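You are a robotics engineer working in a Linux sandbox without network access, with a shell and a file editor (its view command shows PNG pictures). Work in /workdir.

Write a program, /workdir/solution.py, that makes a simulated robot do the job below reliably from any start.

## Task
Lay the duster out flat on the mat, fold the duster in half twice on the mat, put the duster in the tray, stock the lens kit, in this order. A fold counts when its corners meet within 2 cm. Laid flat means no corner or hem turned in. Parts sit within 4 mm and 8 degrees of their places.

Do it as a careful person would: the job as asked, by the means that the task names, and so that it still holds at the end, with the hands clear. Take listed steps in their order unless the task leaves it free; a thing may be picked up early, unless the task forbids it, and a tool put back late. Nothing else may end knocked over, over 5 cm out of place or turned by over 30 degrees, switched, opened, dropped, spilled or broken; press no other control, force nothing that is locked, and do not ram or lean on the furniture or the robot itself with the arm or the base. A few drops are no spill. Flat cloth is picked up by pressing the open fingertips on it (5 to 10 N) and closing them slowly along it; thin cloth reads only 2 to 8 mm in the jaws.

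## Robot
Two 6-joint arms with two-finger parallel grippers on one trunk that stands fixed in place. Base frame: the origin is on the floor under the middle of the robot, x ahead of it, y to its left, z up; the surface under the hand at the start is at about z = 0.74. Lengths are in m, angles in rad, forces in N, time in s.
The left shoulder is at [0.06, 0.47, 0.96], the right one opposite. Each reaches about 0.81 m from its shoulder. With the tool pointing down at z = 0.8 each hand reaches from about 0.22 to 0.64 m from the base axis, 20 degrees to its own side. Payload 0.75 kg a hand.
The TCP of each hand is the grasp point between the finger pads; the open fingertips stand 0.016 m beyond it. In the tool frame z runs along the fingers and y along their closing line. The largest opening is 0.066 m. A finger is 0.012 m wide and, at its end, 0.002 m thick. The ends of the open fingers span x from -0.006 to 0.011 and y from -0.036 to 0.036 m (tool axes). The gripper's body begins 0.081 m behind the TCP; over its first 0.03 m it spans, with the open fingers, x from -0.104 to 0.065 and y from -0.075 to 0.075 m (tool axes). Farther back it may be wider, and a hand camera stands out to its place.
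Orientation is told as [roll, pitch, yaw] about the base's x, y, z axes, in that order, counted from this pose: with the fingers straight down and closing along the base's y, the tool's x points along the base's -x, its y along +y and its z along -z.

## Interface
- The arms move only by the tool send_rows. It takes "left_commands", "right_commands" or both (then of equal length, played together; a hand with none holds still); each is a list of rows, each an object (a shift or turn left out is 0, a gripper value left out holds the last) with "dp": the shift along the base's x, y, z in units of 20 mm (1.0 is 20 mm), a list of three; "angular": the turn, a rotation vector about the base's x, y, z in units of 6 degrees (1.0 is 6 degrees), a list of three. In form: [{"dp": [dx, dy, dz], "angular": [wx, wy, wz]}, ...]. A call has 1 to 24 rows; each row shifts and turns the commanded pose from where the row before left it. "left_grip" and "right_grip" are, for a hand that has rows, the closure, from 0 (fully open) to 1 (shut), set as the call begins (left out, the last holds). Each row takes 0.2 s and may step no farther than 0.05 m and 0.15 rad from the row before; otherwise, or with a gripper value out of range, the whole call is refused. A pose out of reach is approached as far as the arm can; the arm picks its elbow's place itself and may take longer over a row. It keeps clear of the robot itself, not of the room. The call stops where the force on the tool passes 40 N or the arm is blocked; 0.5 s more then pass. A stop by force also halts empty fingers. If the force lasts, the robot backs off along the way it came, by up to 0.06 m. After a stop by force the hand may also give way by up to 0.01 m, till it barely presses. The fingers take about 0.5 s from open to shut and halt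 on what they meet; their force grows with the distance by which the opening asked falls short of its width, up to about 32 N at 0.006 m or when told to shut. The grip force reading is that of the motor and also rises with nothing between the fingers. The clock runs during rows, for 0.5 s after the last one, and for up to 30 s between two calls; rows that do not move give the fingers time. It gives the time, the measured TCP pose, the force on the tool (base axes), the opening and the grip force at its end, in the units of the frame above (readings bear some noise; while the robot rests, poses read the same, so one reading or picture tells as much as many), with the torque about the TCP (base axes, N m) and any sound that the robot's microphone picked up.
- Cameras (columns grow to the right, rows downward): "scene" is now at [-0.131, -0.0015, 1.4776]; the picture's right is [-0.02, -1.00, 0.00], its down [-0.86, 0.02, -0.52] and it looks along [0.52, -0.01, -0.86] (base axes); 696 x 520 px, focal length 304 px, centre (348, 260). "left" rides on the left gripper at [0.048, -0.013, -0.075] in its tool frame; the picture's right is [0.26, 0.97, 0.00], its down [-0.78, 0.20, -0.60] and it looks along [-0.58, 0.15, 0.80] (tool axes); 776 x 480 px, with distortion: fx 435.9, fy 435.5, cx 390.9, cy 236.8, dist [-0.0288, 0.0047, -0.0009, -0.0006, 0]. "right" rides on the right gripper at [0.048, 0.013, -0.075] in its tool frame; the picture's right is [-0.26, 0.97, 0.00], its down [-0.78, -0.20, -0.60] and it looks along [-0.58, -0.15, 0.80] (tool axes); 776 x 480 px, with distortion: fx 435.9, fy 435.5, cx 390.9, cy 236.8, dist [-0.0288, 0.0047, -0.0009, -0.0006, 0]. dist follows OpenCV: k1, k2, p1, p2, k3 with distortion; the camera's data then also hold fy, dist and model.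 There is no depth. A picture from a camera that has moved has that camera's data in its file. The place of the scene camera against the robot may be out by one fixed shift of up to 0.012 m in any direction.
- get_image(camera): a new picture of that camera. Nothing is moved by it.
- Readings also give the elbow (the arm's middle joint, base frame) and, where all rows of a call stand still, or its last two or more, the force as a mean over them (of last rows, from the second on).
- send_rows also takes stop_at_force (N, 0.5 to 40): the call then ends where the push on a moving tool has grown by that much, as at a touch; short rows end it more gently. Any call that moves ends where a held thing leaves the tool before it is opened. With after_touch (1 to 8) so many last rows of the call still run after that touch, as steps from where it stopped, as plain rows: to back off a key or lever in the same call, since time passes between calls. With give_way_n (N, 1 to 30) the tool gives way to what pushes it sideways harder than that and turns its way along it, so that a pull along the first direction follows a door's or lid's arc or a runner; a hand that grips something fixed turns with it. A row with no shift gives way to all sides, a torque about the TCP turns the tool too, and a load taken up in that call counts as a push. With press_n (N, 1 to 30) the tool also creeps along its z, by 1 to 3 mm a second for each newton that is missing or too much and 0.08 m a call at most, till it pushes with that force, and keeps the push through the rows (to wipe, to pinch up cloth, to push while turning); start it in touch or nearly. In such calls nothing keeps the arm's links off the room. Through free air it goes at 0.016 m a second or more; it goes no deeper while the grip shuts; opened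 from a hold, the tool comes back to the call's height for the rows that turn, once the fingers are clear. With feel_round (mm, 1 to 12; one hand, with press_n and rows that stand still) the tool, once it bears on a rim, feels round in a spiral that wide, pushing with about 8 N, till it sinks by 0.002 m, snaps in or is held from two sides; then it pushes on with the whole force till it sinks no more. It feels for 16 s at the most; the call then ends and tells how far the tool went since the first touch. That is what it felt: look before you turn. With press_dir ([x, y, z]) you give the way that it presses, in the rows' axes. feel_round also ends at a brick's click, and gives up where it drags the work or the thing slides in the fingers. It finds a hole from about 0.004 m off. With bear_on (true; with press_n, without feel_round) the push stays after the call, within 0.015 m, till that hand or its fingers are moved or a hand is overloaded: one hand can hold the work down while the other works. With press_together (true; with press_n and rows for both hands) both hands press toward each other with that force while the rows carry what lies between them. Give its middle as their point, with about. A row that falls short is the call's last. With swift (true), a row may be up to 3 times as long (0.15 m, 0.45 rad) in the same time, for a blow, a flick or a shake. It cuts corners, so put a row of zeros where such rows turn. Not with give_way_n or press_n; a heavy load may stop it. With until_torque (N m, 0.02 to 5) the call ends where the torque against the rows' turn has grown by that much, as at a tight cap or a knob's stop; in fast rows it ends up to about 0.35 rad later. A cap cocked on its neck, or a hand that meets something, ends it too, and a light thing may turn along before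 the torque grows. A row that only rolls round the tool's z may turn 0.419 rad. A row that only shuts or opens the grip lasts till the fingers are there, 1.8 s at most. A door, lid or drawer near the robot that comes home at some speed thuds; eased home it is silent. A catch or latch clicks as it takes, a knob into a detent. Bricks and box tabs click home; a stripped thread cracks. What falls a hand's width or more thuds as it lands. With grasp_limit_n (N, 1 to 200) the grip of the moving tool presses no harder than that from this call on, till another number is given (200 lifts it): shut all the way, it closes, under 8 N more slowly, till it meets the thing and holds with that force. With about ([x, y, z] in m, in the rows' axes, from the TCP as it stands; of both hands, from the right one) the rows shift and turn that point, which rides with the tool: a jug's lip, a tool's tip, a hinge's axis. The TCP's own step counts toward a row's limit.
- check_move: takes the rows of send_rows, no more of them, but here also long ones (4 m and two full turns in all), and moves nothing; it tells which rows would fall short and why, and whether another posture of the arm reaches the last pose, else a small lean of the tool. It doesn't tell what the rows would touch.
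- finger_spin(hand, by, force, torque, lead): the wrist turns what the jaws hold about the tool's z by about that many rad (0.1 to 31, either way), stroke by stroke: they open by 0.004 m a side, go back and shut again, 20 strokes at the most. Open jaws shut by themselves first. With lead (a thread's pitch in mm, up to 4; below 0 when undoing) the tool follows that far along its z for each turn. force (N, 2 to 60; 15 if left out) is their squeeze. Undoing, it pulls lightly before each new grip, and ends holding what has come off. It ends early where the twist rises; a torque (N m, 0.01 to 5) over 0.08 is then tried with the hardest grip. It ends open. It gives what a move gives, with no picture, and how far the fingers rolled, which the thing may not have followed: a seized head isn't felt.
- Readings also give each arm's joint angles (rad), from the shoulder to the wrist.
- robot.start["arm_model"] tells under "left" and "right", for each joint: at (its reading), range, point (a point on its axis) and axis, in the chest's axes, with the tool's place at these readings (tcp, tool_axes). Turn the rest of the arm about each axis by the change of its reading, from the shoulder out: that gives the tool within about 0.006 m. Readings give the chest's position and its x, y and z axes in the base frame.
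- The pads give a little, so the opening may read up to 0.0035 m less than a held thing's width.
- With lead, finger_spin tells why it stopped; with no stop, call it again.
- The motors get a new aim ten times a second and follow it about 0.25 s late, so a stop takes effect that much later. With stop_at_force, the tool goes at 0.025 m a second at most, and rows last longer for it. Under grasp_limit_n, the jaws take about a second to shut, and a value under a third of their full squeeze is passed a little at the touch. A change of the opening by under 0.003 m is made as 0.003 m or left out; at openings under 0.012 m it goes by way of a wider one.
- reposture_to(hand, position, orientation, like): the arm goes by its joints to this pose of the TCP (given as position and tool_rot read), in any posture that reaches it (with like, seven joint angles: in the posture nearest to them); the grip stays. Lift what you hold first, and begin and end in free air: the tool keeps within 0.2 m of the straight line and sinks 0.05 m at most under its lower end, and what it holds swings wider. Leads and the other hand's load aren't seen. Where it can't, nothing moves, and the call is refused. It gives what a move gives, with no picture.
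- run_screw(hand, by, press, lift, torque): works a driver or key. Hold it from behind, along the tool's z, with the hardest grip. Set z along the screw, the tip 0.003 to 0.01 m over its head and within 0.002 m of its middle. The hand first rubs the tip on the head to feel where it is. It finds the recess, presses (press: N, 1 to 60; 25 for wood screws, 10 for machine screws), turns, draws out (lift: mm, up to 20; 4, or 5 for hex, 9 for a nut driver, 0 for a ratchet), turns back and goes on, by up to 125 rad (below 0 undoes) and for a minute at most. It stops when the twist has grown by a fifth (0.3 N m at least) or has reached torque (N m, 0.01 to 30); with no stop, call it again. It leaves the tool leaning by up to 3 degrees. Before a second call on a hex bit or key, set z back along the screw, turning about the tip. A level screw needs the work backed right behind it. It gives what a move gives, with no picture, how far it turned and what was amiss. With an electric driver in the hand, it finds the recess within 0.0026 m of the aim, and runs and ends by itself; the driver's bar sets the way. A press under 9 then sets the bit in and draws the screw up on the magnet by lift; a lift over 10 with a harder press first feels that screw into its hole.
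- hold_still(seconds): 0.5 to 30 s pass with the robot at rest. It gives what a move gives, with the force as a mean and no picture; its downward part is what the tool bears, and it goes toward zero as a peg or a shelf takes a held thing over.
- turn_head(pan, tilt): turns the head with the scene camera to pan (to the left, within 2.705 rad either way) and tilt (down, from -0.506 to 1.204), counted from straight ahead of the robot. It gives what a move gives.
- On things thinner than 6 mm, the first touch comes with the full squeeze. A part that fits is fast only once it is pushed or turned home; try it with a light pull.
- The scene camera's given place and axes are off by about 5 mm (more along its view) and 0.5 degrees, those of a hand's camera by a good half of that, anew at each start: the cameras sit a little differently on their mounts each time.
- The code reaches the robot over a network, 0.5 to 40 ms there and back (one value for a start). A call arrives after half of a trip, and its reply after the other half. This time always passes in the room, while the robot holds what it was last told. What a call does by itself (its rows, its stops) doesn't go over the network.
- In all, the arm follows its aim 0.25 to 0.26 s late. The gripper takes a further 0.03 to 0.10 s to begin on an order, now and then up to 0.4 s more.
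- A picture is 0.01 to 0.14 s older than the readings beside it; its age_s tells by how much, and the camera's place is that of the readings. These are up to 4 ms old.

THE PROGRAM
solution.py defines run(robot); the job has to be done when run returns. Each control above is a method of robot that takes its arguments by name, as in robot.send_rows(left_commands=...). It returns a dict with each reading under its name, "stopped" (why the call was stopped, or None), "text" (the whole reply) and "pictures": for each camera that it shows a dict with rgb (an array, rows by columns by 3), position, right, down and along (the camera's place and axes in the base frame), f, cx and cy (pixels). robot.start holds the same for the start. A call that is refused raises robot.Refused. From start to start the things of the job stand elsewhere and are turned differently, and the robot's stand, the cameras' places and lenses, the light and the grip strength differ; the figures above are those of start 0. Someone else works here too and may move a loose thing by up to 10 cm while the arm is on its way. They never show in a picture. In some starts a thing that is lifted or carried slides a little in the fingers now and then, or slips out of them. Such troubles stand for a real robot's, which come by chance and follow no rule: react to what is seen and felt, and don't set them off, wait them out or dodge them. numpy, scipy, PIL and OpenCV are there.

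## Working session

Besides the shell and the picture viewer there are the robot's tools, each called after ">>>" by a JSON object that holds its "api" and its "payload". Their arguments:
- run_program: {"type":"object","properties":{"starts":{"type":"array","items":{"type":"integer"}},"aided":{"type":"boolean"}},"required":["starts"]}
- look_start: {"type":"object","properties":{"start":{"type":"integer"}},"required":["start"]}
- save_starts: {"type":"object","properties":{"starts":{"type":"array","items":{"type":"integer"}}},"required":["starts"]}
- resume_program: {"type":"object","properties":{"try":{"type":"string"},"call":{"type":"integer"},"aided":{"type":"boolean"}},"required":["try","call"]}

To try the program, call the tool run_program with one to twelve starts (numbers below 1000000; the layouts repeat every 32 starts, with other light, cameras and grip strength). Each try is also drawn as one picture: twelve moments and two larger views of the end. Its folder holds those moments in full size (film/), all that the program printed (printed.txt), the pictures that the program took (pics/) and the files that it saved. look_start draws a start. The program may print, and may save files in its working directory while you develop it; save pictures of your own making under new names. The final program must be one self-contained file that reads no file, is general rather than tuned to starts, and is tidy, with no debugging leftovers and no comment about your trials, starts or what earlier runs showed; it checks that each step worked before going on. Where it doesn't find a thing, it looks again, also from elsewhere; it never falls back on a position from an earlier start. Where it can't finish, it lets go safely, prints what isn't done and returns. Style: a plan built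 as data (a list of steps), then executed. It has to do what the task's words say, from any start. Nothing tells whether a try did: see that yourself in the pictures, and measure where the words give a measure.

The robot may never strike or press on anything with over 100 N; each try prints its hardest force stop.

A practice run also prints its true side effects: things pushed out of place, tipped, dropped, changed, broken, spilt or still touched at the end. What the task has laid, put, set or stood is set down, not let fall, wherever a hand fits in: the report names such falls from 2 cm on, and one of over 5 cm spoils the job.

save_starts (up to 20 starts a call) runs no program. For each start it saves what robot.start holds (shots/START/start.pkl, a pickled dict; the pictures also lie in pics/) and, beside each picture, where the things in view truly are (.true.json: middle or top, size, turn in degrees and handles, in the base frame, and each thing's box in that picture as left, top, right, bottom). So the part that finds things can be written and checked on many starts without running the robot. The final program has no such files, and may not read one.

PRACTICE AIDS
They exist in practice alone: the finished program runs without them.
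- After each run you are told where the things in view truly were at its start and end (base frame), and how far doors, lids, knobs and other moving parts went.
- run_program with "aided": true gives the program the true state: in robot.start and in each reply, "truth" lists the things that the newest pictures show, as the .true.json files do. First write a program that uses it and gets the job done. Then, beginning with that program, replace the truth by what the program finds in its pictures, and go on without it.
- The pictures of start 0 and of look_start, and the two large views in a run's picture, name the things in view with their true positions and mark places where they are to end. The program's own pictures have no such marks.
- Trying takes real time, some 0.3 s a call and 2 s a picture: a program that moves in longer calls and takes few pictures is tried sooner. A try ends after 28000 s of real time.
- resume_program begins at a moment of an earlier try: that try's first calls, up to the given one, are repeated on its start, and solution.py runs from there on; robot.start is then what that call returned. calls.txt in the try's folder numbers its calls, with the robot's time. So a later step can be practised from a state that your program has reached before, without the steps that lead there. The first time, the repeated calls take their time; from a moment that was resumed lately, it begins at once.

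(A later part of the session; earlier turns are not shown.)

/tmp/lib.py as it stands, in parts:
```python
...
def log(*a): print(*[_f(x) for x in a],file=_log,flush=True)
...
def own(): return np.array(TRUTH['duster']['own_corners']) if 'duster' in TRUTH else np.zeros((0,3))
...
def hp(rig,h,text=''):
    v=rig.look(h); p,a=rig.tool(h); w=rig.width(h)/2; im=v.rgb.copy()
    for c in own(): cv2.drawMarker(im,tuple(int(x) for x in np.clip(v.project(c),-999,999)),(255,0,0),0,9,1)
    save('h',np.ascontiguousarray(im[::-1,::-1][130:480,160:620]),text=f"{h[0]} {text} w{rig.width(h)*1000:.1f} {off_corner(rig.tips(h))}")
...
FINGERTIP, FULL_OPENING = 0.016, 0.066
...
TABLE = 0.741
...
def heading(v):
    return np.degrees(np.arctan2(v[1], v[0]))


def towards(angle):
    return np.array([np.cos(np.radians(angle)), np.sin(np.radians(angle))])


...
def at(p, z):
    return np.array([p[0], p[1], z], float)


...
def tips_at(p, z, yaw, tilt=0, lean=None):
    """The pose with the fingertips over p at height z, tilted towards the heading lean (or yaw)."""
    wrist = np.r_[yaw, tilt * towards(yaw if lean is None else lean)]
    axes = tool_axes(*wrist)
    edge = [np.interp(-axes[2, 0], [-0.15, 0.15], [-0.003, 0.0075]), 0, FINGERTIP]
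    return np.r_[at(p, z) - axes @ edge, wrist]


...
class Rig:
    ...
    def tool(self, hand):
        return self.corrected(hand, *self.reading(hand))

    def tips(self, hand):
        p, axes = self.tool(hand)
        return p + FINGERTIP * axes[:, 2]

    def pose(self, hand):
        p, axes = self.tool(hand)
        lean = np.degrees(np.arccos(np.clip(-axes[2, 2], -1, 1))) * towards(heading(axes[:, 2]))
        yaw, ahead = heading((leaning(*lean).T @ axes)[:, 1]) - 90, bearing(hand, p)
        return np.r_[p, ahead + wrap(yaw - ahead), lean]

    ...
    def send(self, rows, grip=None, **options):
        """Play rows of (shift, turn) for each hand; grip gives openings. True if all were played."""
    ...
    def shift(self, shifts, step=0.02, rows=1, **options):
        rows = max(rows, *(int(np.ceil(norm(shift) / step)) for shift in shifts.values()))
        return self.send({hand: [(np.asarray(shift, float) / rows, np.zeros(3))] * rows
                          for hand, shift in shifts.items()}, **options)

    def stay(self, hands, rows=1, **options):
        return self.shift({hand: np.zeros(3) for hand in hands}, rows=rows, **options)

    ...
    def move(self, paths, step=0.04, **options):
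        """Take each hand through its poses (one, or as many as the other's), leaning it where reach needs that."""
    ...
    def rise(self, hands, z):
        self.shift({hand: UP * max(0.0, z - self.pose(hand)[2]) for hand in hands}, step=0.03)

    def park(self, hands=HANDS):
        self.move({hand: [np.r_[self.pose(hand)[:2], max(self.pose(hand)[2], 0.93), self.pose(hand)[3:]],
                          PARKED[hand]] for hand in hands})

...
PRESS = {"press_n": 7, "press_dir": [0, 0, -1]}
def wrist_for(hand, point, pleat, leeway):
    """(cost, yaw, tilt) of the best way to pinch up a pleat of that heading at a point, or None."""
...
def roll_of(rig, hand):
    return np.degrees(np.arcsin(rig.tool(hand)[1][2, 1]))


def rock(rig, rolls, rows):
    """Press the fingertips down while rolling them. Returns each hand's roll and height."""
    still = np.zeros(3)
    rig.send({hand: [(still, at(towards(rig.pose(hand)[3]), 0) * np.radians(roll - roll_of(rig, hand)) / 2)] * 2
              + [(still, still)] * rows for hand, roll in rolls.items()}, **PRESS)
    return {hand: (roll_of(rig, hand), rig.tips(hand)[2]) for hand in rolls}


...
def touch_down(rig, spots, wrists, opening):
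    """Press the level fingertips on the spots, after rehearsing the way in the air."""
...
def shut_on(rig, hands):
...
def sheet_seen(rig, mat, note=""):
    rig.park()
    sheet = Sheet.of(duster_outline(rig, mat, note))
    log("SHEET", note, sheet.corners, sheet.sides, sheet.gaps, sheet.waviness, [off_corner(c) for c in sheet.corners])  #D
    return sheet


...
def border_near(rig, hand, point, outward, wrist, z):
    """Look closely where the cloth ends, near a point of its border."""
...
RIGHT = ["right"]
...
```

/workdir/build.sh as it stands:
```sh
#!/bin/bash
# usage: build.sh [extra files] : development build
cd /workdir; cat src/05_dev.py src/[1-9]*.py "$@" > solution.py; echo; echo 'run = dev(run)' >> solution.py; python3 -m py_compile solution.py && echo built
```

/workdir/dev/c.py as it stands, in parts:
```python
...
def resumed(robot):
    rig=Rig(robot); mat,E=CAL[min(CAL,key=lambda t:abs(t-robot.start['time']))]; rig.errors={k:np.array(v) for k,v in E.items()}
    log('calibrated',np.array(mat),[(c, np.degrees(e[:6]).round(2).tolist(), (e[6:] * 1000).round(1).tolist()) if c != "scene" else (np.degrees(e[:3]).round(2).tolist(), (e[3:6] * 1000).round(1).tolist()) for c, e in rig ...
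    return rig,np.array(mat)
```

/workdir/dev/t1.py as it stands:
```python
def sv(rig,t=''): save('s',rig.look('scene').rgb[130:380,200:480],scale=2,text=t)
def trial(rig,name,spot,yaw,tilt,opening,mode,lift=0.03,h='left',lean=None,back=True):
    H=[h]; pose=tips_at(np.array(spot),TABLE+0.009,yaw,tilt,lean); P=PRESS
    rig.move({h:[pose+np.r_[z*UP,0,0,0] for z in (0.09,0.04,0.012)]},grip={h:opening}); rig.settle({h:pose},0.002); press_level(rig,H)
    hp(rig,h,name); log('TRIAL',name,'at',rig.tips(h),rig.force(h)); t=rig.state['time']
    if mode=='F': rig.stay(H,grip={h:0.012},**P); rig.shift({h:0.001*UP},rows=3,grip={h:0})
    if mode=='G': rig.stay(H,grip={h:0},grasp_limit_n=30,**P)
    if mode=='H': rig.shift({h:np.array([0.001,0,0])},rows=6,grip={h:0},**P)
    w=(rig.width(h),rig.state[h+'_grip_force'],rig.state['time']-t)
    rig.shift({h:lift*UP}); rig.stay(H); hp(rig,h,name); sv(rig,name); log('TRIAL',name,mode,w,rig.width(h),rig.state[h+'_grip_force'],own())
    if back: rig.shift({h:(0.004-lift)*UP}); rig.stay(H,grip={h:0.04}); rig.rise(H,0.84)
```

View /workdir/runs/034_start1/film.png

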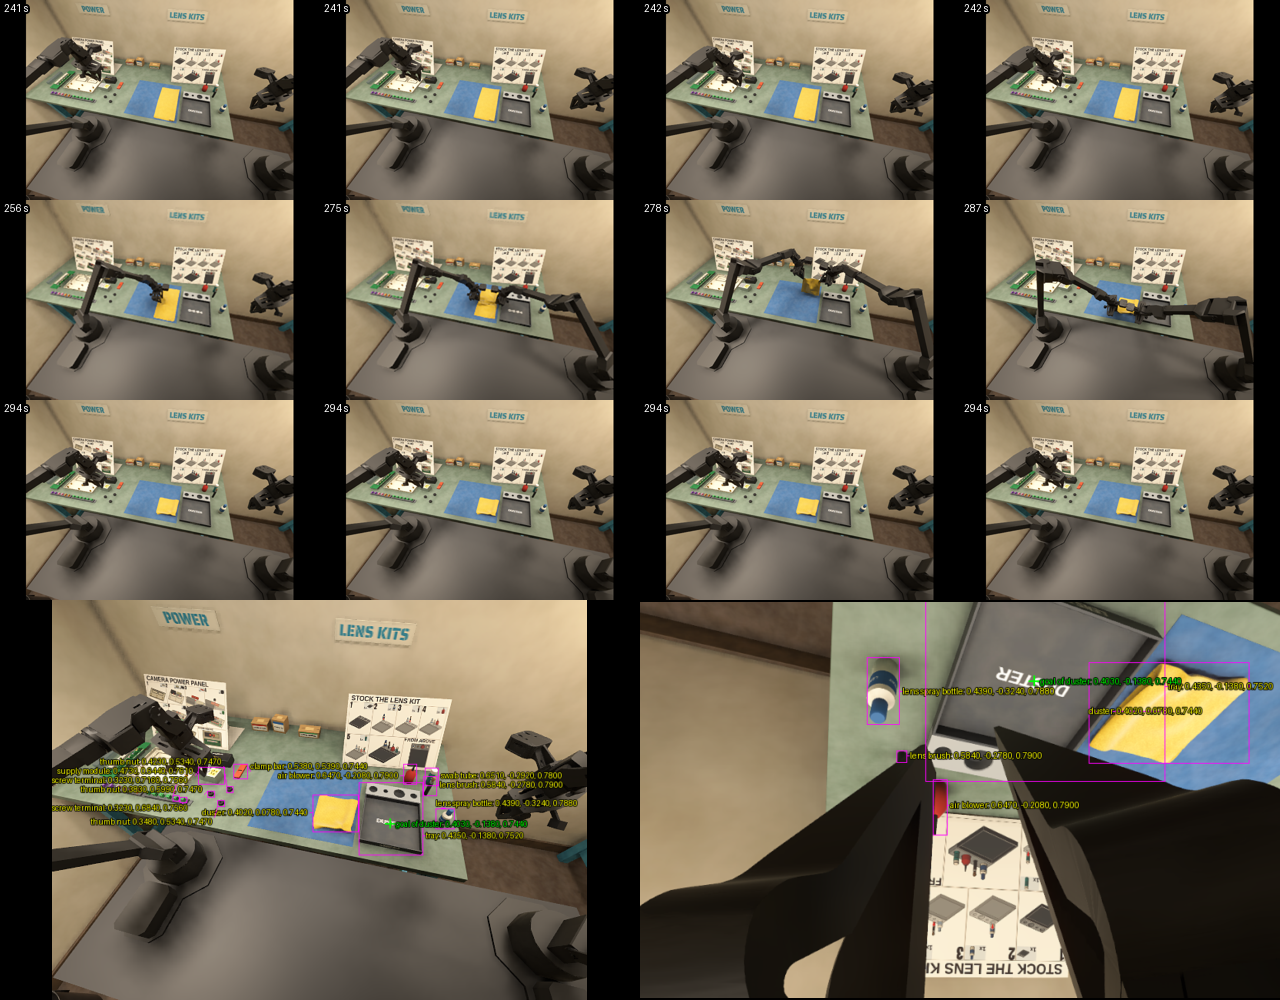

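```bash
cd /workdir; cat > dev/y1.py <<'E'
def spread_of():
    c=own()[:,:2]; return (np.linalg.norm(c[:,None]-c,axis=2).max()*1000).round(), own()
def clamp(rig,hand,edge,outward,wrist,opening=0.045):
    touch_down(rig,{hand:edge+outward*(0.008-opening/2)},{hand:wrist},opening)
    hp(rig,hand,'down')
    for width in np.arange(opening-0.009,0.005,-0.009):
        rig.shift({hand:at(-0.0045*outward,0)},rows=3,grip={hand:width},**PRESS)
        hp(rig,hand,'step')
    rig.shift({hand:at(-0.003*outward,0)},rows=4,grip={hand:0},grasp_limit_n=30,**PRESS)
    hp(rig,hand,'shut')
def run(robot):
    rig,mat=resumed(robot); sheet=sheet_seen(rig,mat,'twice'); log('SPREAD',spread_of())
    fl,fr,nr,nl=sheet.corners; edge=(fr+nr)/2; out=towards(heading(fr-nr)-90)
    w=wrist_for('right',edge-0.015*out,heading(fr-nr),20)[1:]
    rig.move({'right':tips_at(edge,0.88,*w)})
    clamp(rig,'right',edge,out,w)
    goal=mat+[-0.06,-0.325]; end=goal+[0,-0.079+0.005]; p=rig.tips('right')[:2]
    for share,z in [(0.03,0.79),(0.2,0.825),(0.5,0.83),(0.8,0.81),(0.95,0.78),(1,0.76)]:
        rig.move({'right':tips_at(p+share*(end-p),z,0,w[1])},step=0.015); sv(rig,str(share)); hp(rig,'right'); log('SPREAD',spread_of())
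    rig.stay(RIGHT,grip={'right':0.015}); rig.rise(RIGHT,0.88); rig.park(); sv(rig); log('SPREAD',spread_of(),TRUTH['duster'])
E
./build.sh dev/c.py dev/t1.py dev/y1.py
```

```text
built
```

>>> {"api": "resume_program", "payload": {"try": "034_start1", "call": 203, "aided": true}}

```text
start 1: the program ran to its end; ended at 331 s after 41 calls; force stops 0; side effects: none; picture: runs/040_start1/film.png
truly, at the start (base frame, m): duster middle [0.448, 0.166, 0.763], its own corners [[0.369, 0.222, 0.741], [0.459, 0.182, 0.742], [0.532, 0.06, 0.741], [0.54, 0.192, 0.742]], 20% lying open; mat top [0.463, 0.189, 0.741], turned -90.0 degrees; tray top [0.403, -0.136, 0.744], turned -90.0 degrees; lens spray bottle middle [0.439, -0.324, 0.788], turned 95.0 degrees; lens brush middle [0.584, -0.278, 0.79], turned -62.0 degrees; air blower middle [0.647, -0.208, 0.79], turned 89.0 degrees; swab tube middle [0.651, -0.292, 0.78], turned 47.0 degrees; tray middle [0.435, -0.136, 0.752], turned -90.0 degrees
truly, at the end (base frame, m): duster middle [0.408, -0.106, 0.76], its own corners [[0.406, 0.041, 0.744], [0.416, 0.032, 0.756], [0.497, -0.118, 0.745], [0.468, -0.078, 0.748]], 27% lying open; mat top [0.463, 0.189, 0.741], turned -90.0 degrees; tray top [0.403, -0.138, 0.744], turned -91.0 degrees; lens spray bottle middle [0.439, -0.324, 0.788], turned 95.0 degrees; lens brush middle [0.584, -0.278, 0.79], turned -62.0 degrees; air blower middle [0.647, -0.208, 0.79], turned 89.0 degrees; swab tube middle [0.651, -0.292, 0.78], turned 47.0 degrees; thumb nut middle [0.348, 0.534, 0.747], turned -90.0 degrees; thumb nut middle [0.423, 0.534, 0.747], turned -90.0 degrees; thumb nut middle [0.383, 0.599, 0.747], turned -90.0 degrees; screw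 terminal middle [0.323, 0.684, 0.756], turned -90.0 degrees; screw terminal middle [0.323, 0.716, 0.756], turned -90.0 degrees; supply module middle [0.473, 0.644, 0.761], turned -95.0 degrees; clamp bar middle [0.538, 0.539, 0.744], turned 0.0 degrees; tray middle [0.435, -0.138, 0.752], turned -91.0 degrees
```

```bash
cd /workdir; python3 dev/m.py 040_1 5 320 h,s; grep -E "SPREAD|TOUCH" runs/040_start1/log.txt | cut -c1-170
```

```text
(1600, 1098)
SPREAD [23.0, [[0.477, 0.155, 0.741], [0.455, 0.151, 0.741], [0.477, 0.147, 0.747], [0.478, 0.152, 0.747]]]
TOUCH ['right', [-1.5, -1.7, -3.9], [-0.4, 0.6, -0.4], [-3.8, -5.2, 8.4]]
SPREAD [50.0, [[0.478, 0.154, 0.741], [0.455, 0.151, 0.741], [0.494, 0.12, 0.741], [0.48, 0.146, 0.751]]]
SPREAD [137.0, [[0.475, 0.151, 0.741], [0.454, 0.151, 0.741], [0.51, 0.026, 0.741], [0.496, 0.065, 0.748]]]
SPREAD [177.0, [[0.46, 0.135, 0.741], [0.439, 0.137, 0.75], [0.506, -0.027, 0.763], [0.483, 0.008, 0.754]]]
SPREAD [196.0, [[0.423, 0.08, 0.741], [0.429, 0.073, 0.755], [0.495, -0.102, 0.745], [0.473, -0.059, 0.747]]]
SPREAD [190.0, [[0.409, 0.048, 0.744], [0.418, 0.04, 0.757], [0.497, -0.12, 0.745], [0.47, -0.078, 0.748]]]
SPREAD [183.0, [[0.406, 0.041, 0.744], [0.416, 0.031, 0.756], [0.497, -0.118, 0.745], [0.468, -0.078, 0.748]]]
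SPREAD [183.0, [[0.406, 0.041, 0.744], [0.416, 0.032, 0.756], [0.497, -0.118, 0.745], [0.468, -0.078, 0.748]]] {'name': 'duster', 'centre': [0.408, -0.106, 0.76], 'corner
```

View /workdir/pics/a.png

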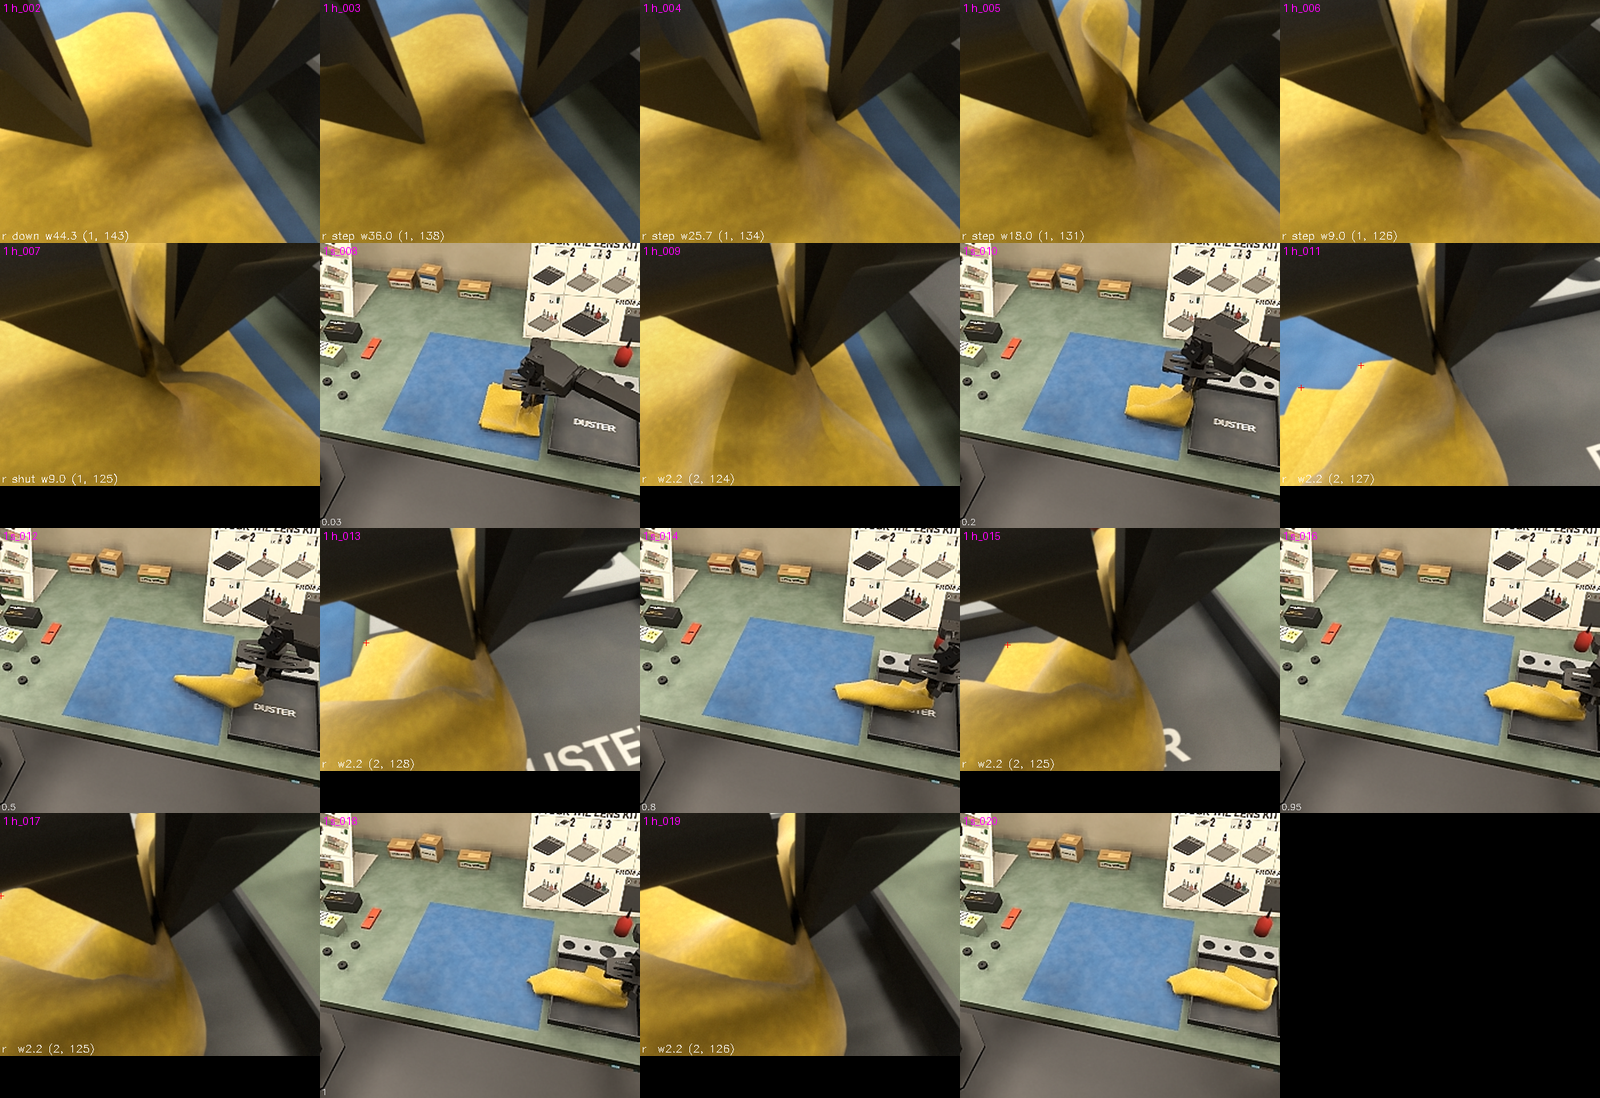

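```bash
cd /workdir; cat > dev/y1.py <<'E'
def spread_of():
    c=own()[:,:2]; return (np.linalg.norm(c[:,None]-c,axis=2).max()*1000).round(), own()
def clamp(rig,hand,edge,outward,wrist,opening=0.045,step_up=0.004):
    touch_down(rig,{hand:edge+outward*(0.008-opening/2)},{hand:wrist},opening)
    sign=-np.sign(rig.tool(hand)[1][:2,1]@outward)
    def roll(w): return sign*min(14,np.degrees(np.arcsin(min(1,step_up/w))))
    rock(rig,{hand:roll(opening)},2); rock(rig,{hand:roll(opening)},1)
    hp(rig,hand,f'down {roll_of(rig,hand):.1f}')
    inner=rig.tips(hand)[:2]-outward*opening/2
    for width in np.r_[np.arange(opening-0.009,0.005,-0.009),0]:
        way=(inner+outward*width/2-rig.tips(hand)[:2])@outward*outward
        spin=at(towards(rig.pose(hand)[3]),0)*np.radians(roll(width+1e-3)-roll_of(rig,hand))
        way=at(way,0)-np.cross(spin,FINGERTIP*rig.tool(hand)[1][:,2])
        rig.send({hand:[(way/2,spin/2)]*2+[(np.zeros(3),np.zeros(3))]},grip={hand:width},**PRESS)
        hp(rig,hand,f'{roll_of(rig,hand):.1f}')
    rig.stay([hand],grip={hand:0},grasp_limit_n=30,**PRESS)
    hp(rig,hand,'shut')
def run(robot):
    rig,mat=resumed(robot); sheet=sheet_seen(rig,mat,'twice'); log('SPREAD',spread_of())
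    fl,fr,nr,nl=sheet.corners; edge=(fr+nr)/2; out=towards(heading(fr-nr)-90)
    w=wrist_for('right',edge-0.015*out,heading(fr-nr),20)[1:]
    rig.move({'right':tips_at(edge,0.88,*w)})
    clamp(rig,'right',edge,out,w)
    goal=mat+[-0.06,-0.325]; end=goal+[0,-0.079+0.015]; p=rig.tips('right')[:2]
    for share,z in [(0.03,0.79),(0.2,0.825),(0.5,0.83),(0.8,0.81),(0.95,0.78),(1,0.76)]:
        rig.move({'right':tips_at(p+share*(end-p),z,0,w[1])},step=0.015); sv(rig,str(share)); log('SPREAD',spread_of())
    rig.stay(RIGHT,grip={'right':0.015}); rig.rise(RIGHT,0.88); rig.park(); sv(rig); log('SPREAD',spread_of(),TRUTH['duster'])
E
./build.sh dev/c.py dev/t1.py dev/y1.py
```

```text
built
```

>>> {"api": "resume_program", "payload": {"try": "034_start1", "call": 203, "aided": true}}

```text
start 1: the program ran to its end; ended at 329 s after 39 calls; force stops 0; side effects: none; picture: runs/041_start1/film.png
truly, at the start (base frame, m): duster middle [0.448, 0.166, 0.763], its own corners [[0.369, 0.222, 0.741], [0.459, 0.182, 0.742], [0.532, 0.06, 0.741], [0.54, 0.192, 0.742]], 20% lying open; mat top [0.463, 0.189, 0.741], turned -90.0 degrees; tray top [0.403, -0.136, 0.744], turned -90.0 degrees; lens spray bottle middle [0.439, -0.324, 0.788], turned 95.0 degrees; lens brush middle [0.584, -0.278, 0.79], turned -62.0 degrees; air blower middle [0.647, -0.208, 0.79], turned 89.0 degrees; swab tube middle [0.651, -0.292, 0.78], turned 47.0 degrees; tray middle [0.435, -0.136, 0.752], turned -90.0 degrees
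truly, at the end (base frame, m): duster middle [0.391, -0.137, 0.748], its own corners [[0.46, -0.052, 0.745], [0.437, -0.049, 0.745], [0.473, -0.08, 0.746], [0.459, -0.055, 0.753]], 27% lying open; mat top [0.463, 0.189, 0.741], turned -90.0 degrees; tray top [0.403, -0.138, 0.744], turned -91.0 degrees; lens spray bottle middle [0.439, -0.324, 0.788], turned 95.0 degrees; lens brush middle [0.584, -0.278, 0.79], turned -62.0 degrees; air blower middle [0.647, -0.208, 0.79], turned 89.0 degrees; swab tube middle [0.651, -0.292, 0.78], turned 47.0 degrees; thumb nut middle [0.348, 0.534, 0.747], turned -90.0 degrees; thumb nut middle [0.423, 0.534, 0.747], turned -90.0 degrees; thumb nut middle [0.383, 0.599, 0.747], turned -90.0 degrees; screw terminal middle [0.323, 0.684, 0.756], turned -90.0 degrees; screw terminal middle [0.323, 0.716, 0.756], turned -90.0 degrees; supply module middle [0.473, 0.644, 0.761], turned -95.0 degrees; tray middle [0.435, -0.138, 0.752], turned -91.0 degrees; clamp bar middle [0.538, 0.539, 0.744], turned 0.0 degrees
```

```bash
cd /workdir; python3 dev/m.py 041_1 5 320 h,s; grep -E "SPREAD|TOUCH" runs/041_start1/log.txt | cut -c1-130
```

```text
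(1600, 813)
SPREAD [23.0, [[0.477, 0.155, 0.741], [0.455, 0.151, 0.741], [0.477, 0.147, 0.747], [0.478, 0.152, 0.747]]]
TOUCH ['right', [-1.5, -1.8, -3.8], [-0.4, 0.5, -0.1], [-4.3, -5.2, 8.2]]
SPREAD [26.0, [[0.477, 0.158, 0.741], [0.455, 0.152, 0.741], [0.481, 0.151, 0.746], [0.476, 0.157, 0.747]]]
SPREAD [42.0, [[0.475, 0.116, 0.741], [0.452, 0.119, 0.741], [0.484, 0.092, 0.744], [0.475, 0.114, 0.748]]]
SPREAD [46.0, [[0.474, 0.035, 0.741], [0.451, 0.037, 0.741], [0.486, 0.007, 0.747], [0.474, 0.032, 0.748]]]
SPREAD [46.0, [[0.462, -0.035, 0.751], [0.439, -0.034, 0.753], [0.475, -0.062, 0.746], [0.462, -0.039, 0.756]]]
SPREAD [47.0, [[0.461, -0.05, 0.745], [0.439, -0.047, 0.745], [0.473, -0.079, 0.746], [0.461, -0.053, 0.752]]]
SPREAD [48.0, [[0.46, -0.052, 0.745], [0.437, -0.049, 0.745], [0.473, -0.08, 0.746], [0.46, -0.055, 0.752]]]
SPREAD [48.0, [[0.46, -0.052, 0.745], [0.437, -0.049, 0.745], [0.473, -0.08, 0.746], [0.459, -0.055, 0.753]]] {'name': 'duster', '
```

View /workdir/pics/a.png

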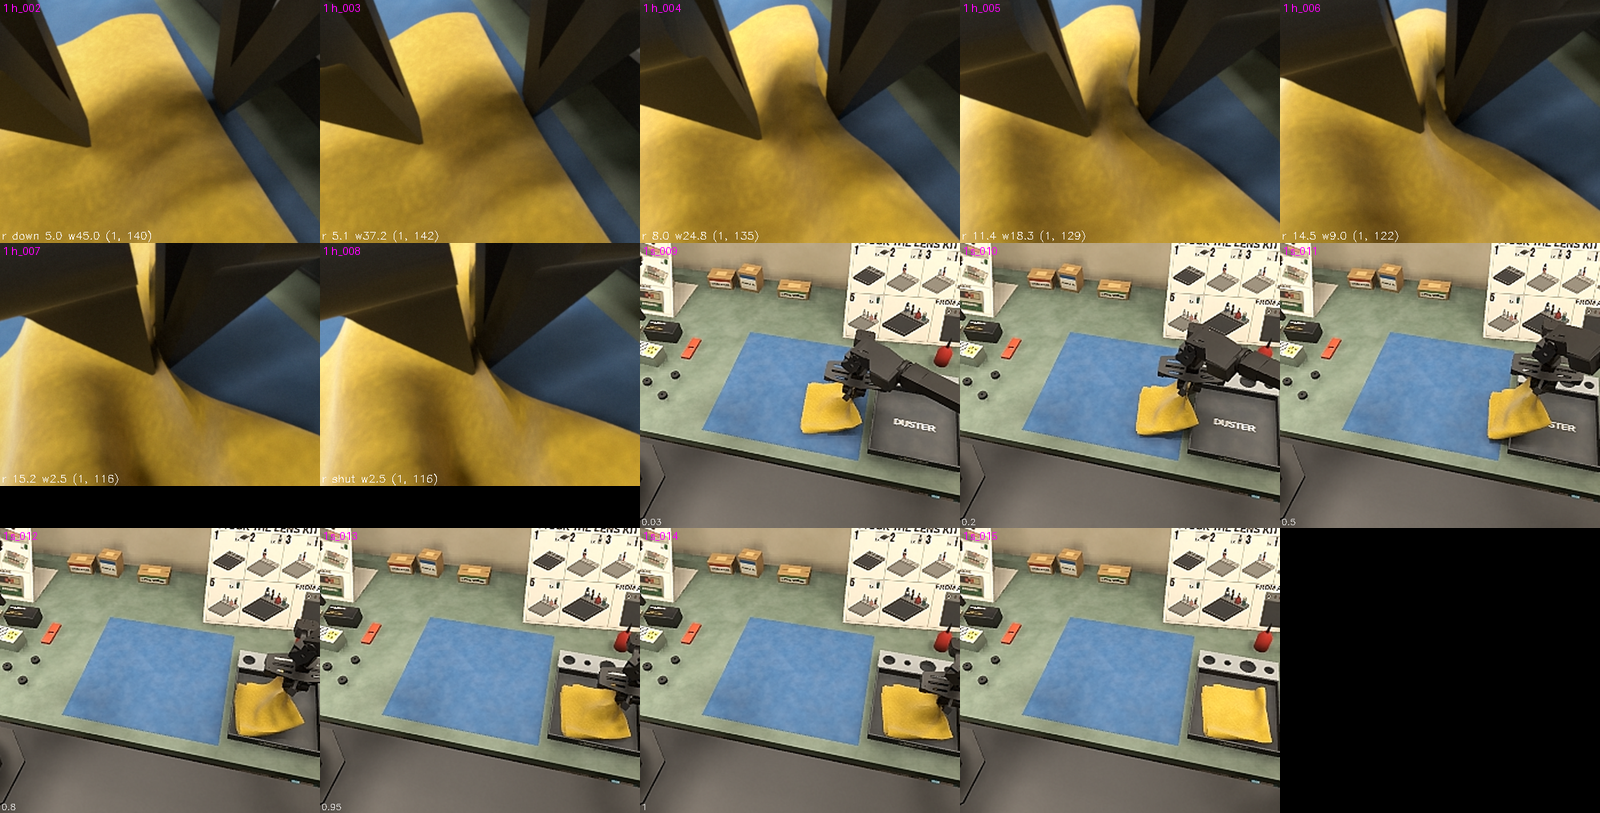

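```bash
cd /workdir; cat > dev/y0.py <<'E'
def spread_of():
    c=own(); return (np.linalg.norm(c[:,None,:2]-c[:,:2],axis=2).max()*1000).round(), ((c-[*c[0,:2],TABLE])*1000).round().astype(int).tolist()
def carry_in(rig,mat,w,course=[(0.03,0.79),(0.2,0.82),(0.5,0.82),(0.8,0.805),(0.95,0.78),(1,0.76)],lean=None):
    goal=mat+[-0.06,-0.325]; end=goal+[0,-0.079+0.015]; p=rig.tips('right')[:2]
    for share,z in course:
        rig.move({'right':tips_at(p+share*(end-p),z,0,w[1],lean)},step=0.015)
        if share in (0.2,0.8): sv(rig,str(share)); log('SPREAD',spread_of())
    rig.stay(RIGHT,grip={'right':0.015}); rig.rise(RIGHT,0.88); rig.park(); sv(rig); log('SPREAD',spread_of(),TRUTH['duster']['centre'],TRUTH['duster']['top_z'])
E
cat > dev/y1.py <<'E'
def clamp(rig,hand,edge,outward,wrist,opening=0.045,extra=0.0003):
    touch_down(rig,{hand:edge+outward*(0.008-opening/2)},{hand:wrist},opening)
    sign=-np.sign(rig.tool(hand)[1][:2,1]@outward)
    a=rock(rig,{hand:-2*sign},3)[hand]; b=rock(rig,{hand:9*sign},3)[hand]
    level=(a[0]+b[0])/2+sign*np.degrees((a[1]-b[1])/(opening+0.002)); step_up=np.radians(level)*sign*opening; log('SPREAD level',a,b,level,step_up); step_up+=extra
    def roll(w): return sign*min(14,np.degrees(np.arcsin(min(1,step_up/w))))
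    rock(rig,{hand:roll(opening)},2); rock(rig,{hand:roll(opening)},1)
    hp(rig,hand,f'down {roll_of(rig,hand):.1f}')
    inner=rig.tips(hand)[:2]-outward*opening/2
    for width in np.r_[np.arange(opening-0.009,0.005,-0.009),0]:
        way=(inner+outward*width/2-rig.tips(hand)[:2])@outward*outward
        spin=at(towards(rig.pose(hand)[3]),0)*np.radians(roll(width+1e-3)-roll_of(rig,hand))
        way=at(way,0)-np.cross(spin,FINGERTIP*rig.tool(hand)[1][:,2])
        rig.send({hand:[(way/2,spin/2)]*2+[(np.zeros(3),np.zeros(3))]},grip={hand:width},**PRESS)
        hp(rig,hand,f'{roll_of(rig,hand):.1f}/{roll(width+1e-3):.1f}')
    rig.stay([hand],grip={hand:0},grasp_limit_n=30,**PRESS)
def run(robot):
    rig,mat=resumed(robot); sheet=sheet_seen(rig,mat,'twice'); log('SPREAD',spread_of())
    fl,fr,nr,nl=sheet.corners; edge=(fr+nr)/2; out=towards(heading(fr-nr)-90)
    w=wrist_for('right',edge-0.015*out,heading(fr-nr),20)[1:]
    rig.move({'right':tips_at(edge,0.88,*w)})
    PRESS['press_n']=12
    clamp(rig,'right',edge,out,w); carry_in(rig,mat,w)
E
./build.sh dev/c.py dev/t1.py dev/y0.py dev/y1.py
```

```text
built
```

>>> {"api": "resume_program", "payload": {"try": "034_start1", "call": 203, "aided": true}}

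```text
start 1: the program ran to its end; ended at 332 s after 36 calls; force stops 0; side effects: none; picture: runs/042_start1/film.png
truly, at the start (base frame, m): duster middle [0.448, 0.166, 0.763], its own corners [[0.369, 0.222, 0.741], [0.459, 0.182, 0.742], [0.532, 0.06, 0.741], [0.54, 0.192, 0.742]], 20% lying open; mat top [0.463, 0.189, 0.741], turned -90.0 degrees; tray top [0.403, -0.136, 0.744], turned -90.0 degrees; lens spray bottle middle [0.439, -0.324, 0.788], turned 95.0 degrees; lens brush middle [0.584, -0.278, 0.79], turned -62.0 degrees; air blower middle [0.647, -0.208, 0.79], turned 89.0 degrees; swab tube middle [0.651, -0.292, 0.78], turned 47.0 degrees; tray middle [0.435, -0.136, 0.752], turned -90.0 degrees
truly, at the end (base frame, m): duster middle [0.401, -0.154, 0.749], its own corners [[0.493, -0.102, 0.745], [0.46, -0.077, 0.745], [0.499, -0.115, 0.748], [0.494, -0.102, 0.751]], 27% lying open; mat top [0.463, 0.189, 0.741], turned -90.0 degrees; tray top [0.403, -0.138, 0.744], turned -91.0 degrees; lens spray bottle middle [0.439, -0.324, 0.788], turned 95.0 degrees; lens brush middle [0.584, -0.278, 0.79], turned -62.0 degrees; air blower middle [0.647, -0.208, 0.79], turned 89.0 degrees; swab tube middle [0.651, -0.292, 0.78], turned 47.0 degrees; thumb nut middle [0.348, 0.534, 0.747], turned -90.0 degrees; thumb nut middle [0.423, 0.534, 0.747], turned -90.0 degrees; thumb nut middle [0.383, 0.599, 0.747], turned -90.0 degrees; screw terminal middle [0.323, 0.684, 0.756], turned -90.0 degrees; screw terminal middle [0.323, 0.716, 0.756], turned -90.0 degrees; supply module middle [0.473, 0.644, 0.761], turned -95.0 degrees; clamp bar middle [0.538, 0.539, 0.744], turned 0.0 degrees; tray middle [0.435, -0.138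, 0.752], turned -91.0 degrees
```

```bash
cd /workdir; python3 dev/m.py 042_1 5 320 h,s; grep -E "SPREAD|TOUCH" runs/042_start1/log.txt | cut -c1-130
```

```text
(1600, 528)
SPREAD [23.0, [[0, 0, 0], [-22, -4, 0], [0, -8, 6], [1, -3, 6]]]
TOUCH ['right', [-2.6, -4.7, -3.5], [-0.7, 0.7, -0.2], [-3.7, -6.7, 12.8]]
SPREAD level [-1.4392, 0.7473] [7.8689, 0.7479] 2.4079 0.0019
SPREAD [51.0, [[0, 0, 0], [-34, 24, 0], [4, -10, 2], [1, 0, 3]]]
SPREAD [54.0, [[0, 0, 4], [-32, 28, 4], [4, -12, 5], [0, 1, 7]]]
SPREAD [54.0, [[0, 0, 4], [-33, 25, 4], [6, -13, 7], [1, 0, 10]]] [0.401, -0.154, 0.749] 0.776
```

View /workdir/pics/a.png

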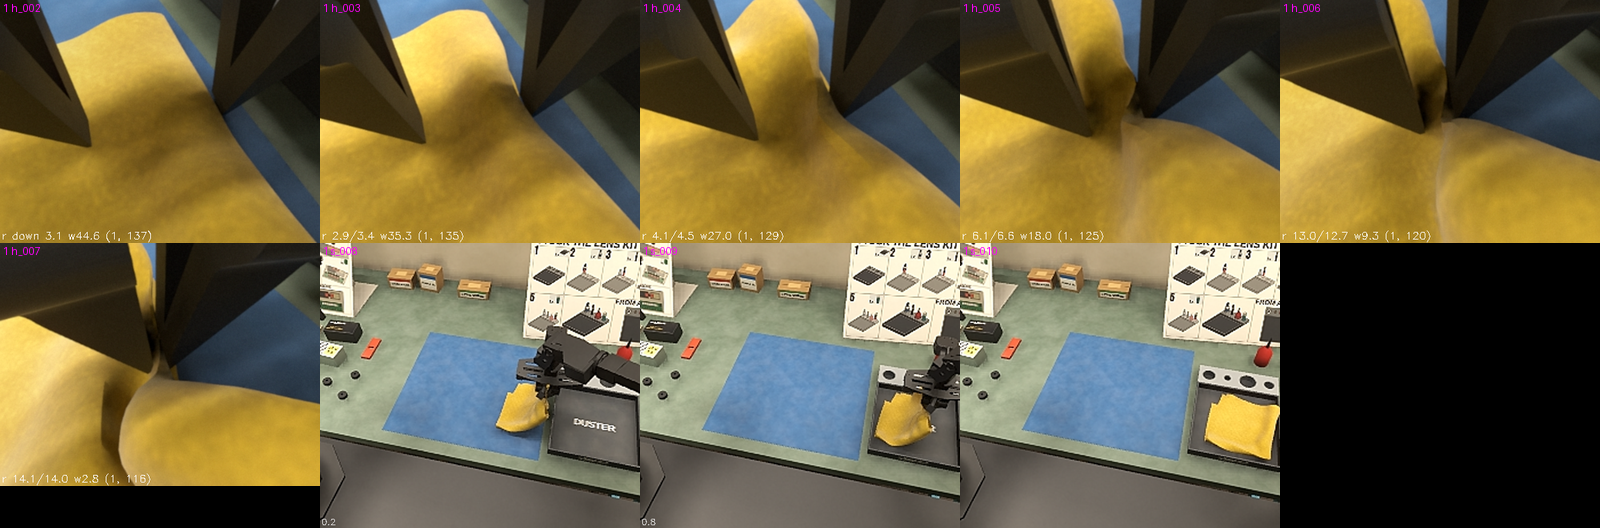

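```bash
cd /workdir; cat > dev/y1.py <<'E'
def run(robot):
    rig,mat=resumed(robot); sheet=sheet_seen(rig,mat,'twice'); log('SPREAD',spread_of())
    fl,fr,nr,nl=sheet.corners; edge=(nl+nr)/2; w=(0,22)
    edge=border_near(rig,'right',edge,towards(180),(0,15),TABLE+0.004)
    touch_down(rig,{'right':edge+[0.003,0]},{'right':w},0.044)
    shut_on(rig,RIGHT); p=rig.tips('right')[:2]; log('SPREAD',spread_of())
    for dx,z,t in [(0.0,0.79,10),(-0.01,0.82,0),(-0.05,0.82,-5),(-0.065,0.79,-10),(-0.07,0.76,-10)]:
        rig.move({'right':tips_at(p+[dx,0],z,0,t)},step=0.015); sv(rig); log('SPREAD',spread_of())
    hp(rig,'right')
    rig.stay(RIGHT,grip={'right':0.03}); rig.rise(RIGHT,0.88); rig.park(); sv(rig); log('SPREAD',spread_of(),TRUTH['duster']['centre'],TRUTH['duster']['top_z'])
E
./build.sh dev/c.py dev/t1.py dev/y0.py dev/y1.py
```

```text
built
```

>>> {"api": "resume_program", "payload": {"try": "034_start1", "call": 203, "aided": true}}

```text
start 1: the program ran to its end; ended at 322 s after 27 calls; force stops 0; side effects: none; picture: runs/043_start1/film.png
truly, at the start (base frame, m): duster middle [0.448, 0.166, 0.763], its own corners [[0.369, 0.222, 0.741], [0.459, 0.182, 0.742], [0.532, 0.06, 0.741], [0.54, 0.192, 0.742]], 20% lying open; mat top [0.463, 0.189, 0.741], turned -90.0 degrees; tray top [0.403, -0.136, 0.744], turned -90.0 degrees; lens spray bottle middle [0.439, -0.324, 0.788], turned 95.0 degrees; lens brush middle [0.584, -0.278, 0.79], turned -62.0 degrees; air blower middle [0.647, -0.208, 0.79], turned 89.0 degrees; swab tube middle [0.651, -0.292, 0.78], turned 47.0 degrees; tray middle [0.435, -0.136, 0.752], turned -90.0 degrees
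truly, at the end (base frame, m): duster middle [0.321, 0.081, 0.747], its own corners [[0.402, 0.155, 0.741], [0.38, 0.152, 0.741], [0.365, 0.164, 0.741], [0.401, 0.151, 0.751]], 24% lying open; mat top [0.463, 0.189, 0.741], turned -90.0 degrees; tray top [0.403, -0.138, 0.744], turned -91.0 degrees; lens spray bottle middle [0.439, -0.324, 0.788], turned 95.0 degrees; lens brush middle [0.584, -0.278, 0.79], turned -62.0 degrees; air blower middle [0.647, -0.208, 0.79], turned 89.0 degrees; swab tube middle [0.651, -0.292, 0.78], turned 47.0 degrees; thumb nut middle [0.348, 0.534, 0.747], turned -90.0 degrees; thumb nut middle [0.423, 0.534, 0.747], turned -90.0 degrees; thumb nut middle [0.383, 0.599, 0.747], turned -90.0 degrees; screw terminal middle [0.323, 0.684, 0.756], turned -90.0 degrees; screw terminal middle [0.323, 0.716, 0.756], turned -90.0 degrees; supply module middle [0.473, 0.644, 0.761], turned -95.0 degrees; clamp bar middle [0.538, 0.539, 0.744], turned 0.0 degrees; tray middle [0.435, -0.138, 0.752], turned -91.0 degrees
```

```bash
cd /workdir; python3 dev/m.py 043_1 5 320 h,s; grep -E "SPREAD|TOUCH" runs/043_start1/log.txt | cut -c1-130
```

```text
(1600, 570)
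SPREAD [23.0, [[0, 0, 0], [-22, -4, 0], [0, -8, 6], [1, -3, 6]]]
TOUCH ['right', [-0.5, -3.4, -4.5], [-0.4, 1.1, -0.3], [-2.0, -5.4, 9.0]]
SPREAD [22.0, [[0, 0, 0], [-22, -4, 0], [-17, -5, 8], [0, -3, 7]]]
SPREAD [24.0, [[0, 0, 0], [-21, -4, 0], [-24, 1, 6], [-1, -3, 8]]]
SPREAD [41.0, [[0, 0, 0], [-21, -3, 0], [-41, 1, 0], [-1, -4, 10]]]
SPREAD [43.0, [[0, 0, 0], [-22, -3, 0], [-43, 1, 0], [-1, -4, 11]]]
SPREAD [41.0, [[0, 0, 0], [-22, -3, 0], [-40, 8, 0], [-2, -4, 11]]]
SPREAD [38.0, [[0, 0, 0], [-22, -3, 0], [-37, 9, 0], [-1, -4, 10]]]
SPREAD [38.0, [[0, 0, 0], [-22, -3, 0], [-37, 9, 0], [-1, -4, 10]]] [0.321, 0.081, 0.747] 0.776
```

View /workdir/pics/a.png

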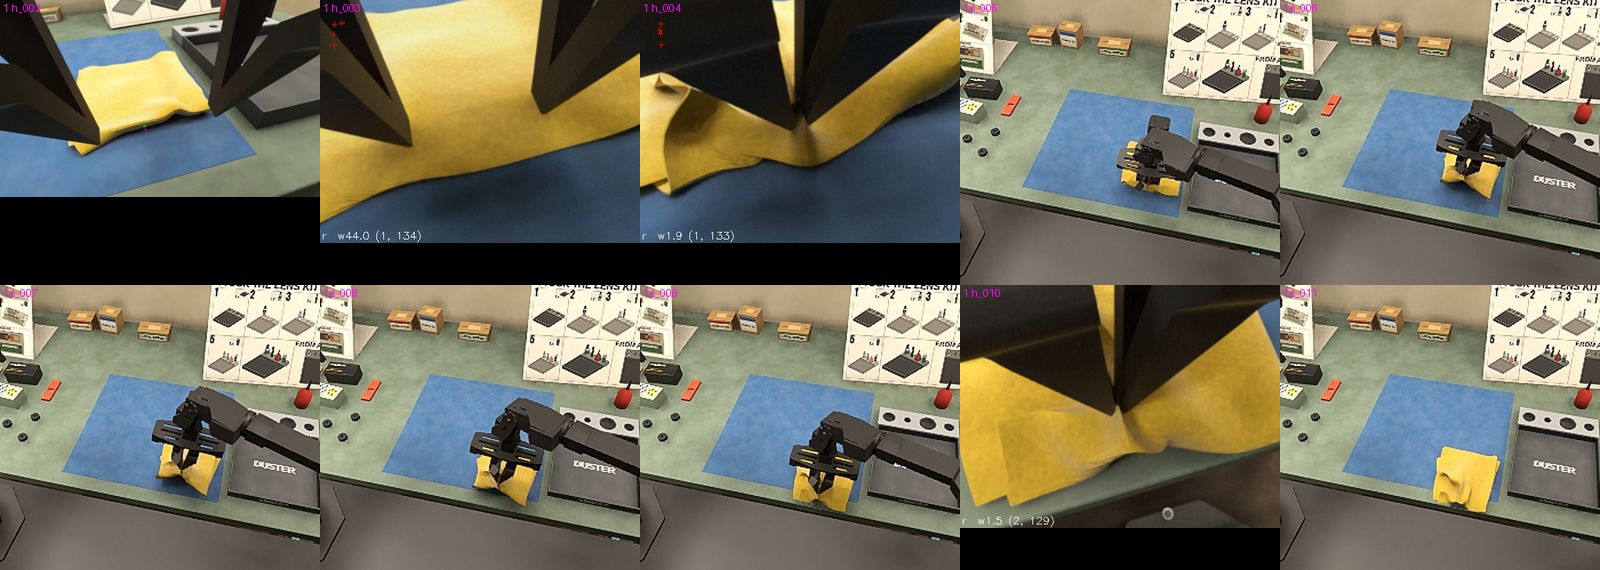

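```bash
cd /workdir; cat > dev/y1.py <<'E'
def clamp(rig,hand,edge,outward,wrist,opening=0.045,step_up=0.003,out=0.008):
    touch_down(rig,{hand:edge+outward*(out-opening/2)},{hand:wrist},opening)
    sign=-np.sign(rig.tool(hand)[1][:2,1]@outward)
    def roll(w): return sign*min(20,np.degrees(np.arcsin(min(1,step_up/w))))
    rock(rig,{hand:roll(opening)},2); rock(rig,{hand:roll(opening)},1)
    inner=rig.tips(hand)[:2]-outward*opening/2
    for width in np.r_[np.arange(opening-0.007,0.005,-0.007),0]:
        way=(inner+outward*width/2-rig.tips(hand)[:2])@outward*outward
        spin=at(towards(rig.pose(hand)[3]),0)*np.radians(roll(width+1e-4)-roll_of(rig,hand))
        way=at(way,0)-np.cross(spin,FINGERTIP*rig.tool(hand)[1][:,2])
        rig.send({hand:[(way/2,spin/2)]*2+[(np.zeros(3),np.zeros(3))]},grip={hand:width},**PRESS)
        if width<0.032: hp(rig,hand,f'{roll_of(rig,hand):.1f}/{roll(width+1e-4):.1f}')
    rig.stay([hand],grip={hand:0},grasp_limit_n=30,**PRESS)
def run(robot):
    rig,mat=resumed(robot); sheet=sheet_seen(rig,mat,'twice'); log('SPREAD',spread_of())
    fl,fr,nr,nl=sheet.corners; edge=(fr+nr)/2; out=towards(heading(fr-nr)-90)
    w=wrist_for('right',edge-0.015*out,heading(fr-nr),20)[1:]
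    rig.move({'right':tips_at(edge,0.88,*w)})
    clamp(rig,'right',edge,out,w); log('SPREAD',spread_of()); carry_in(rig,mat,w)
E
./build.sh dev/c.py dev/t1.py dev/y0.py dev/y1.py
```

```text
built
```

>>> {"api": "resume_program", "payload": {"try": "034_start1", "call": 203, "aided": true}}

```text
start 1: the program ran to its end; ended at 330 s after 34 calls; force stops 0; side effects: none; picture: runs/044_start1/film.png
truly, at the start (base frame, m): duster middle [0.448, 0.166, 0.763], its own corners [[0.369, 0.222, 0.741], [0.459, 0.182, 0.742], [0.532, 0.06, 0.741], [0.54, 0.192, 0.742]], 20% lying open; mat top [0.463, 0.189, 0.741], turned -90.0 degrees; tray top [0.403, -0.136, 0.744], turned -90.0 degrees; lens spray bottle middle [0.439, -0.324, 0.788], turned 95.0 degrees; lens brush middle [0.584, -0.278, 0.79], turned -62.0 degrees; air blower middle [0.647, -0.208, 0.79], turned 89.0 degrees; swab tube middle [0.651, -0.292, 0.78], turned 47.0 degrees; tray middle [0.435, -0.136, 0.752], turned -90.0 degrees
truly, at the end (base frame, m): duster middle [0.396, -0.102, 0.755], its own corners [[0.423, 0.015, 0.755], [0.382, 0.018, 0.741], [0.484, -0.089, 0.745], [0.475, -0.069, 0.751]], 31% lying open; mat top [0.463, 0.189, 0.741], turned -90.0 degrees; tray top [0.403, -0.138, 0.744], turned -91.0 degrees; lens spray bottle middle [0.439, -0.324, 0.788], turned 95.0 degrees; lens brush middle [0.584, -0.278, 0.79], turned -62.0 degrees; air blower middle [0.647, -0.208, 0.79], turned 89.0 degrees; swab tube middle [0.651, -0.292, 0.78], turned 47.0 degrees; thumb nut middle [0.348, 0.534, 0.747], turned -90.0 degrees; thumb nut middle [0.423, 0.534, 0.747], turned -90.0 degrees; thumb nut middle [0.383, 0.599, 0.747], turned -90.0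 degrees; screw terminal middle [0.323, 0.684, 0.756], turned -90.0 degrees; screw terminal middle [0.323, 0.716, 0.756], turned -90.0 degrees; supply module middle [0.473, 0.644, 0.761], turned -95.0 degrees; tray middle [0.435, -0.138, 0.752], turned -91.0 degrees; clamp bar middle [0.538, 0.539, 0.744], turned 0.0 degrees
```

```bash
cd /workdir; python3 dev/m.py 044_1 4 320 h,s; grep -E "SPREAD|TOUCH" runs/044_start1/log.txt | cut -c1-130
```

```text
(1280, 528)
SPREAD [23.0, [[0, 0, 0], [-22, -4, 0], [0, -8, 6], [1, -3, 6]]]
TOUCH ['right', [-1.5, -2.2, -3.7], [-0.5, 0.5, -0.3], [-3.2, -6.1, 9.4]]
SPREAD [23.0, [[0, 0, 0], [-22, -6, 0], [0, -8, 6], [0, -1, 6]]]
SPREAD [68.0, [[0, 0, 0], [-27, 15, 0], [11, -41, 0], [6, -22, 1]]]
SPREAD [150.0, [[0, 0, 0], [-35, 1, 0], [52, -121, 4], [51, -102, 14]]]
SPREAD [148.0, [[0, 0, 14], [-41, 3, 0], [61, -104, 4], [52, -84, 10]]] [0.396, -0.102, 0.755] 0.785
```

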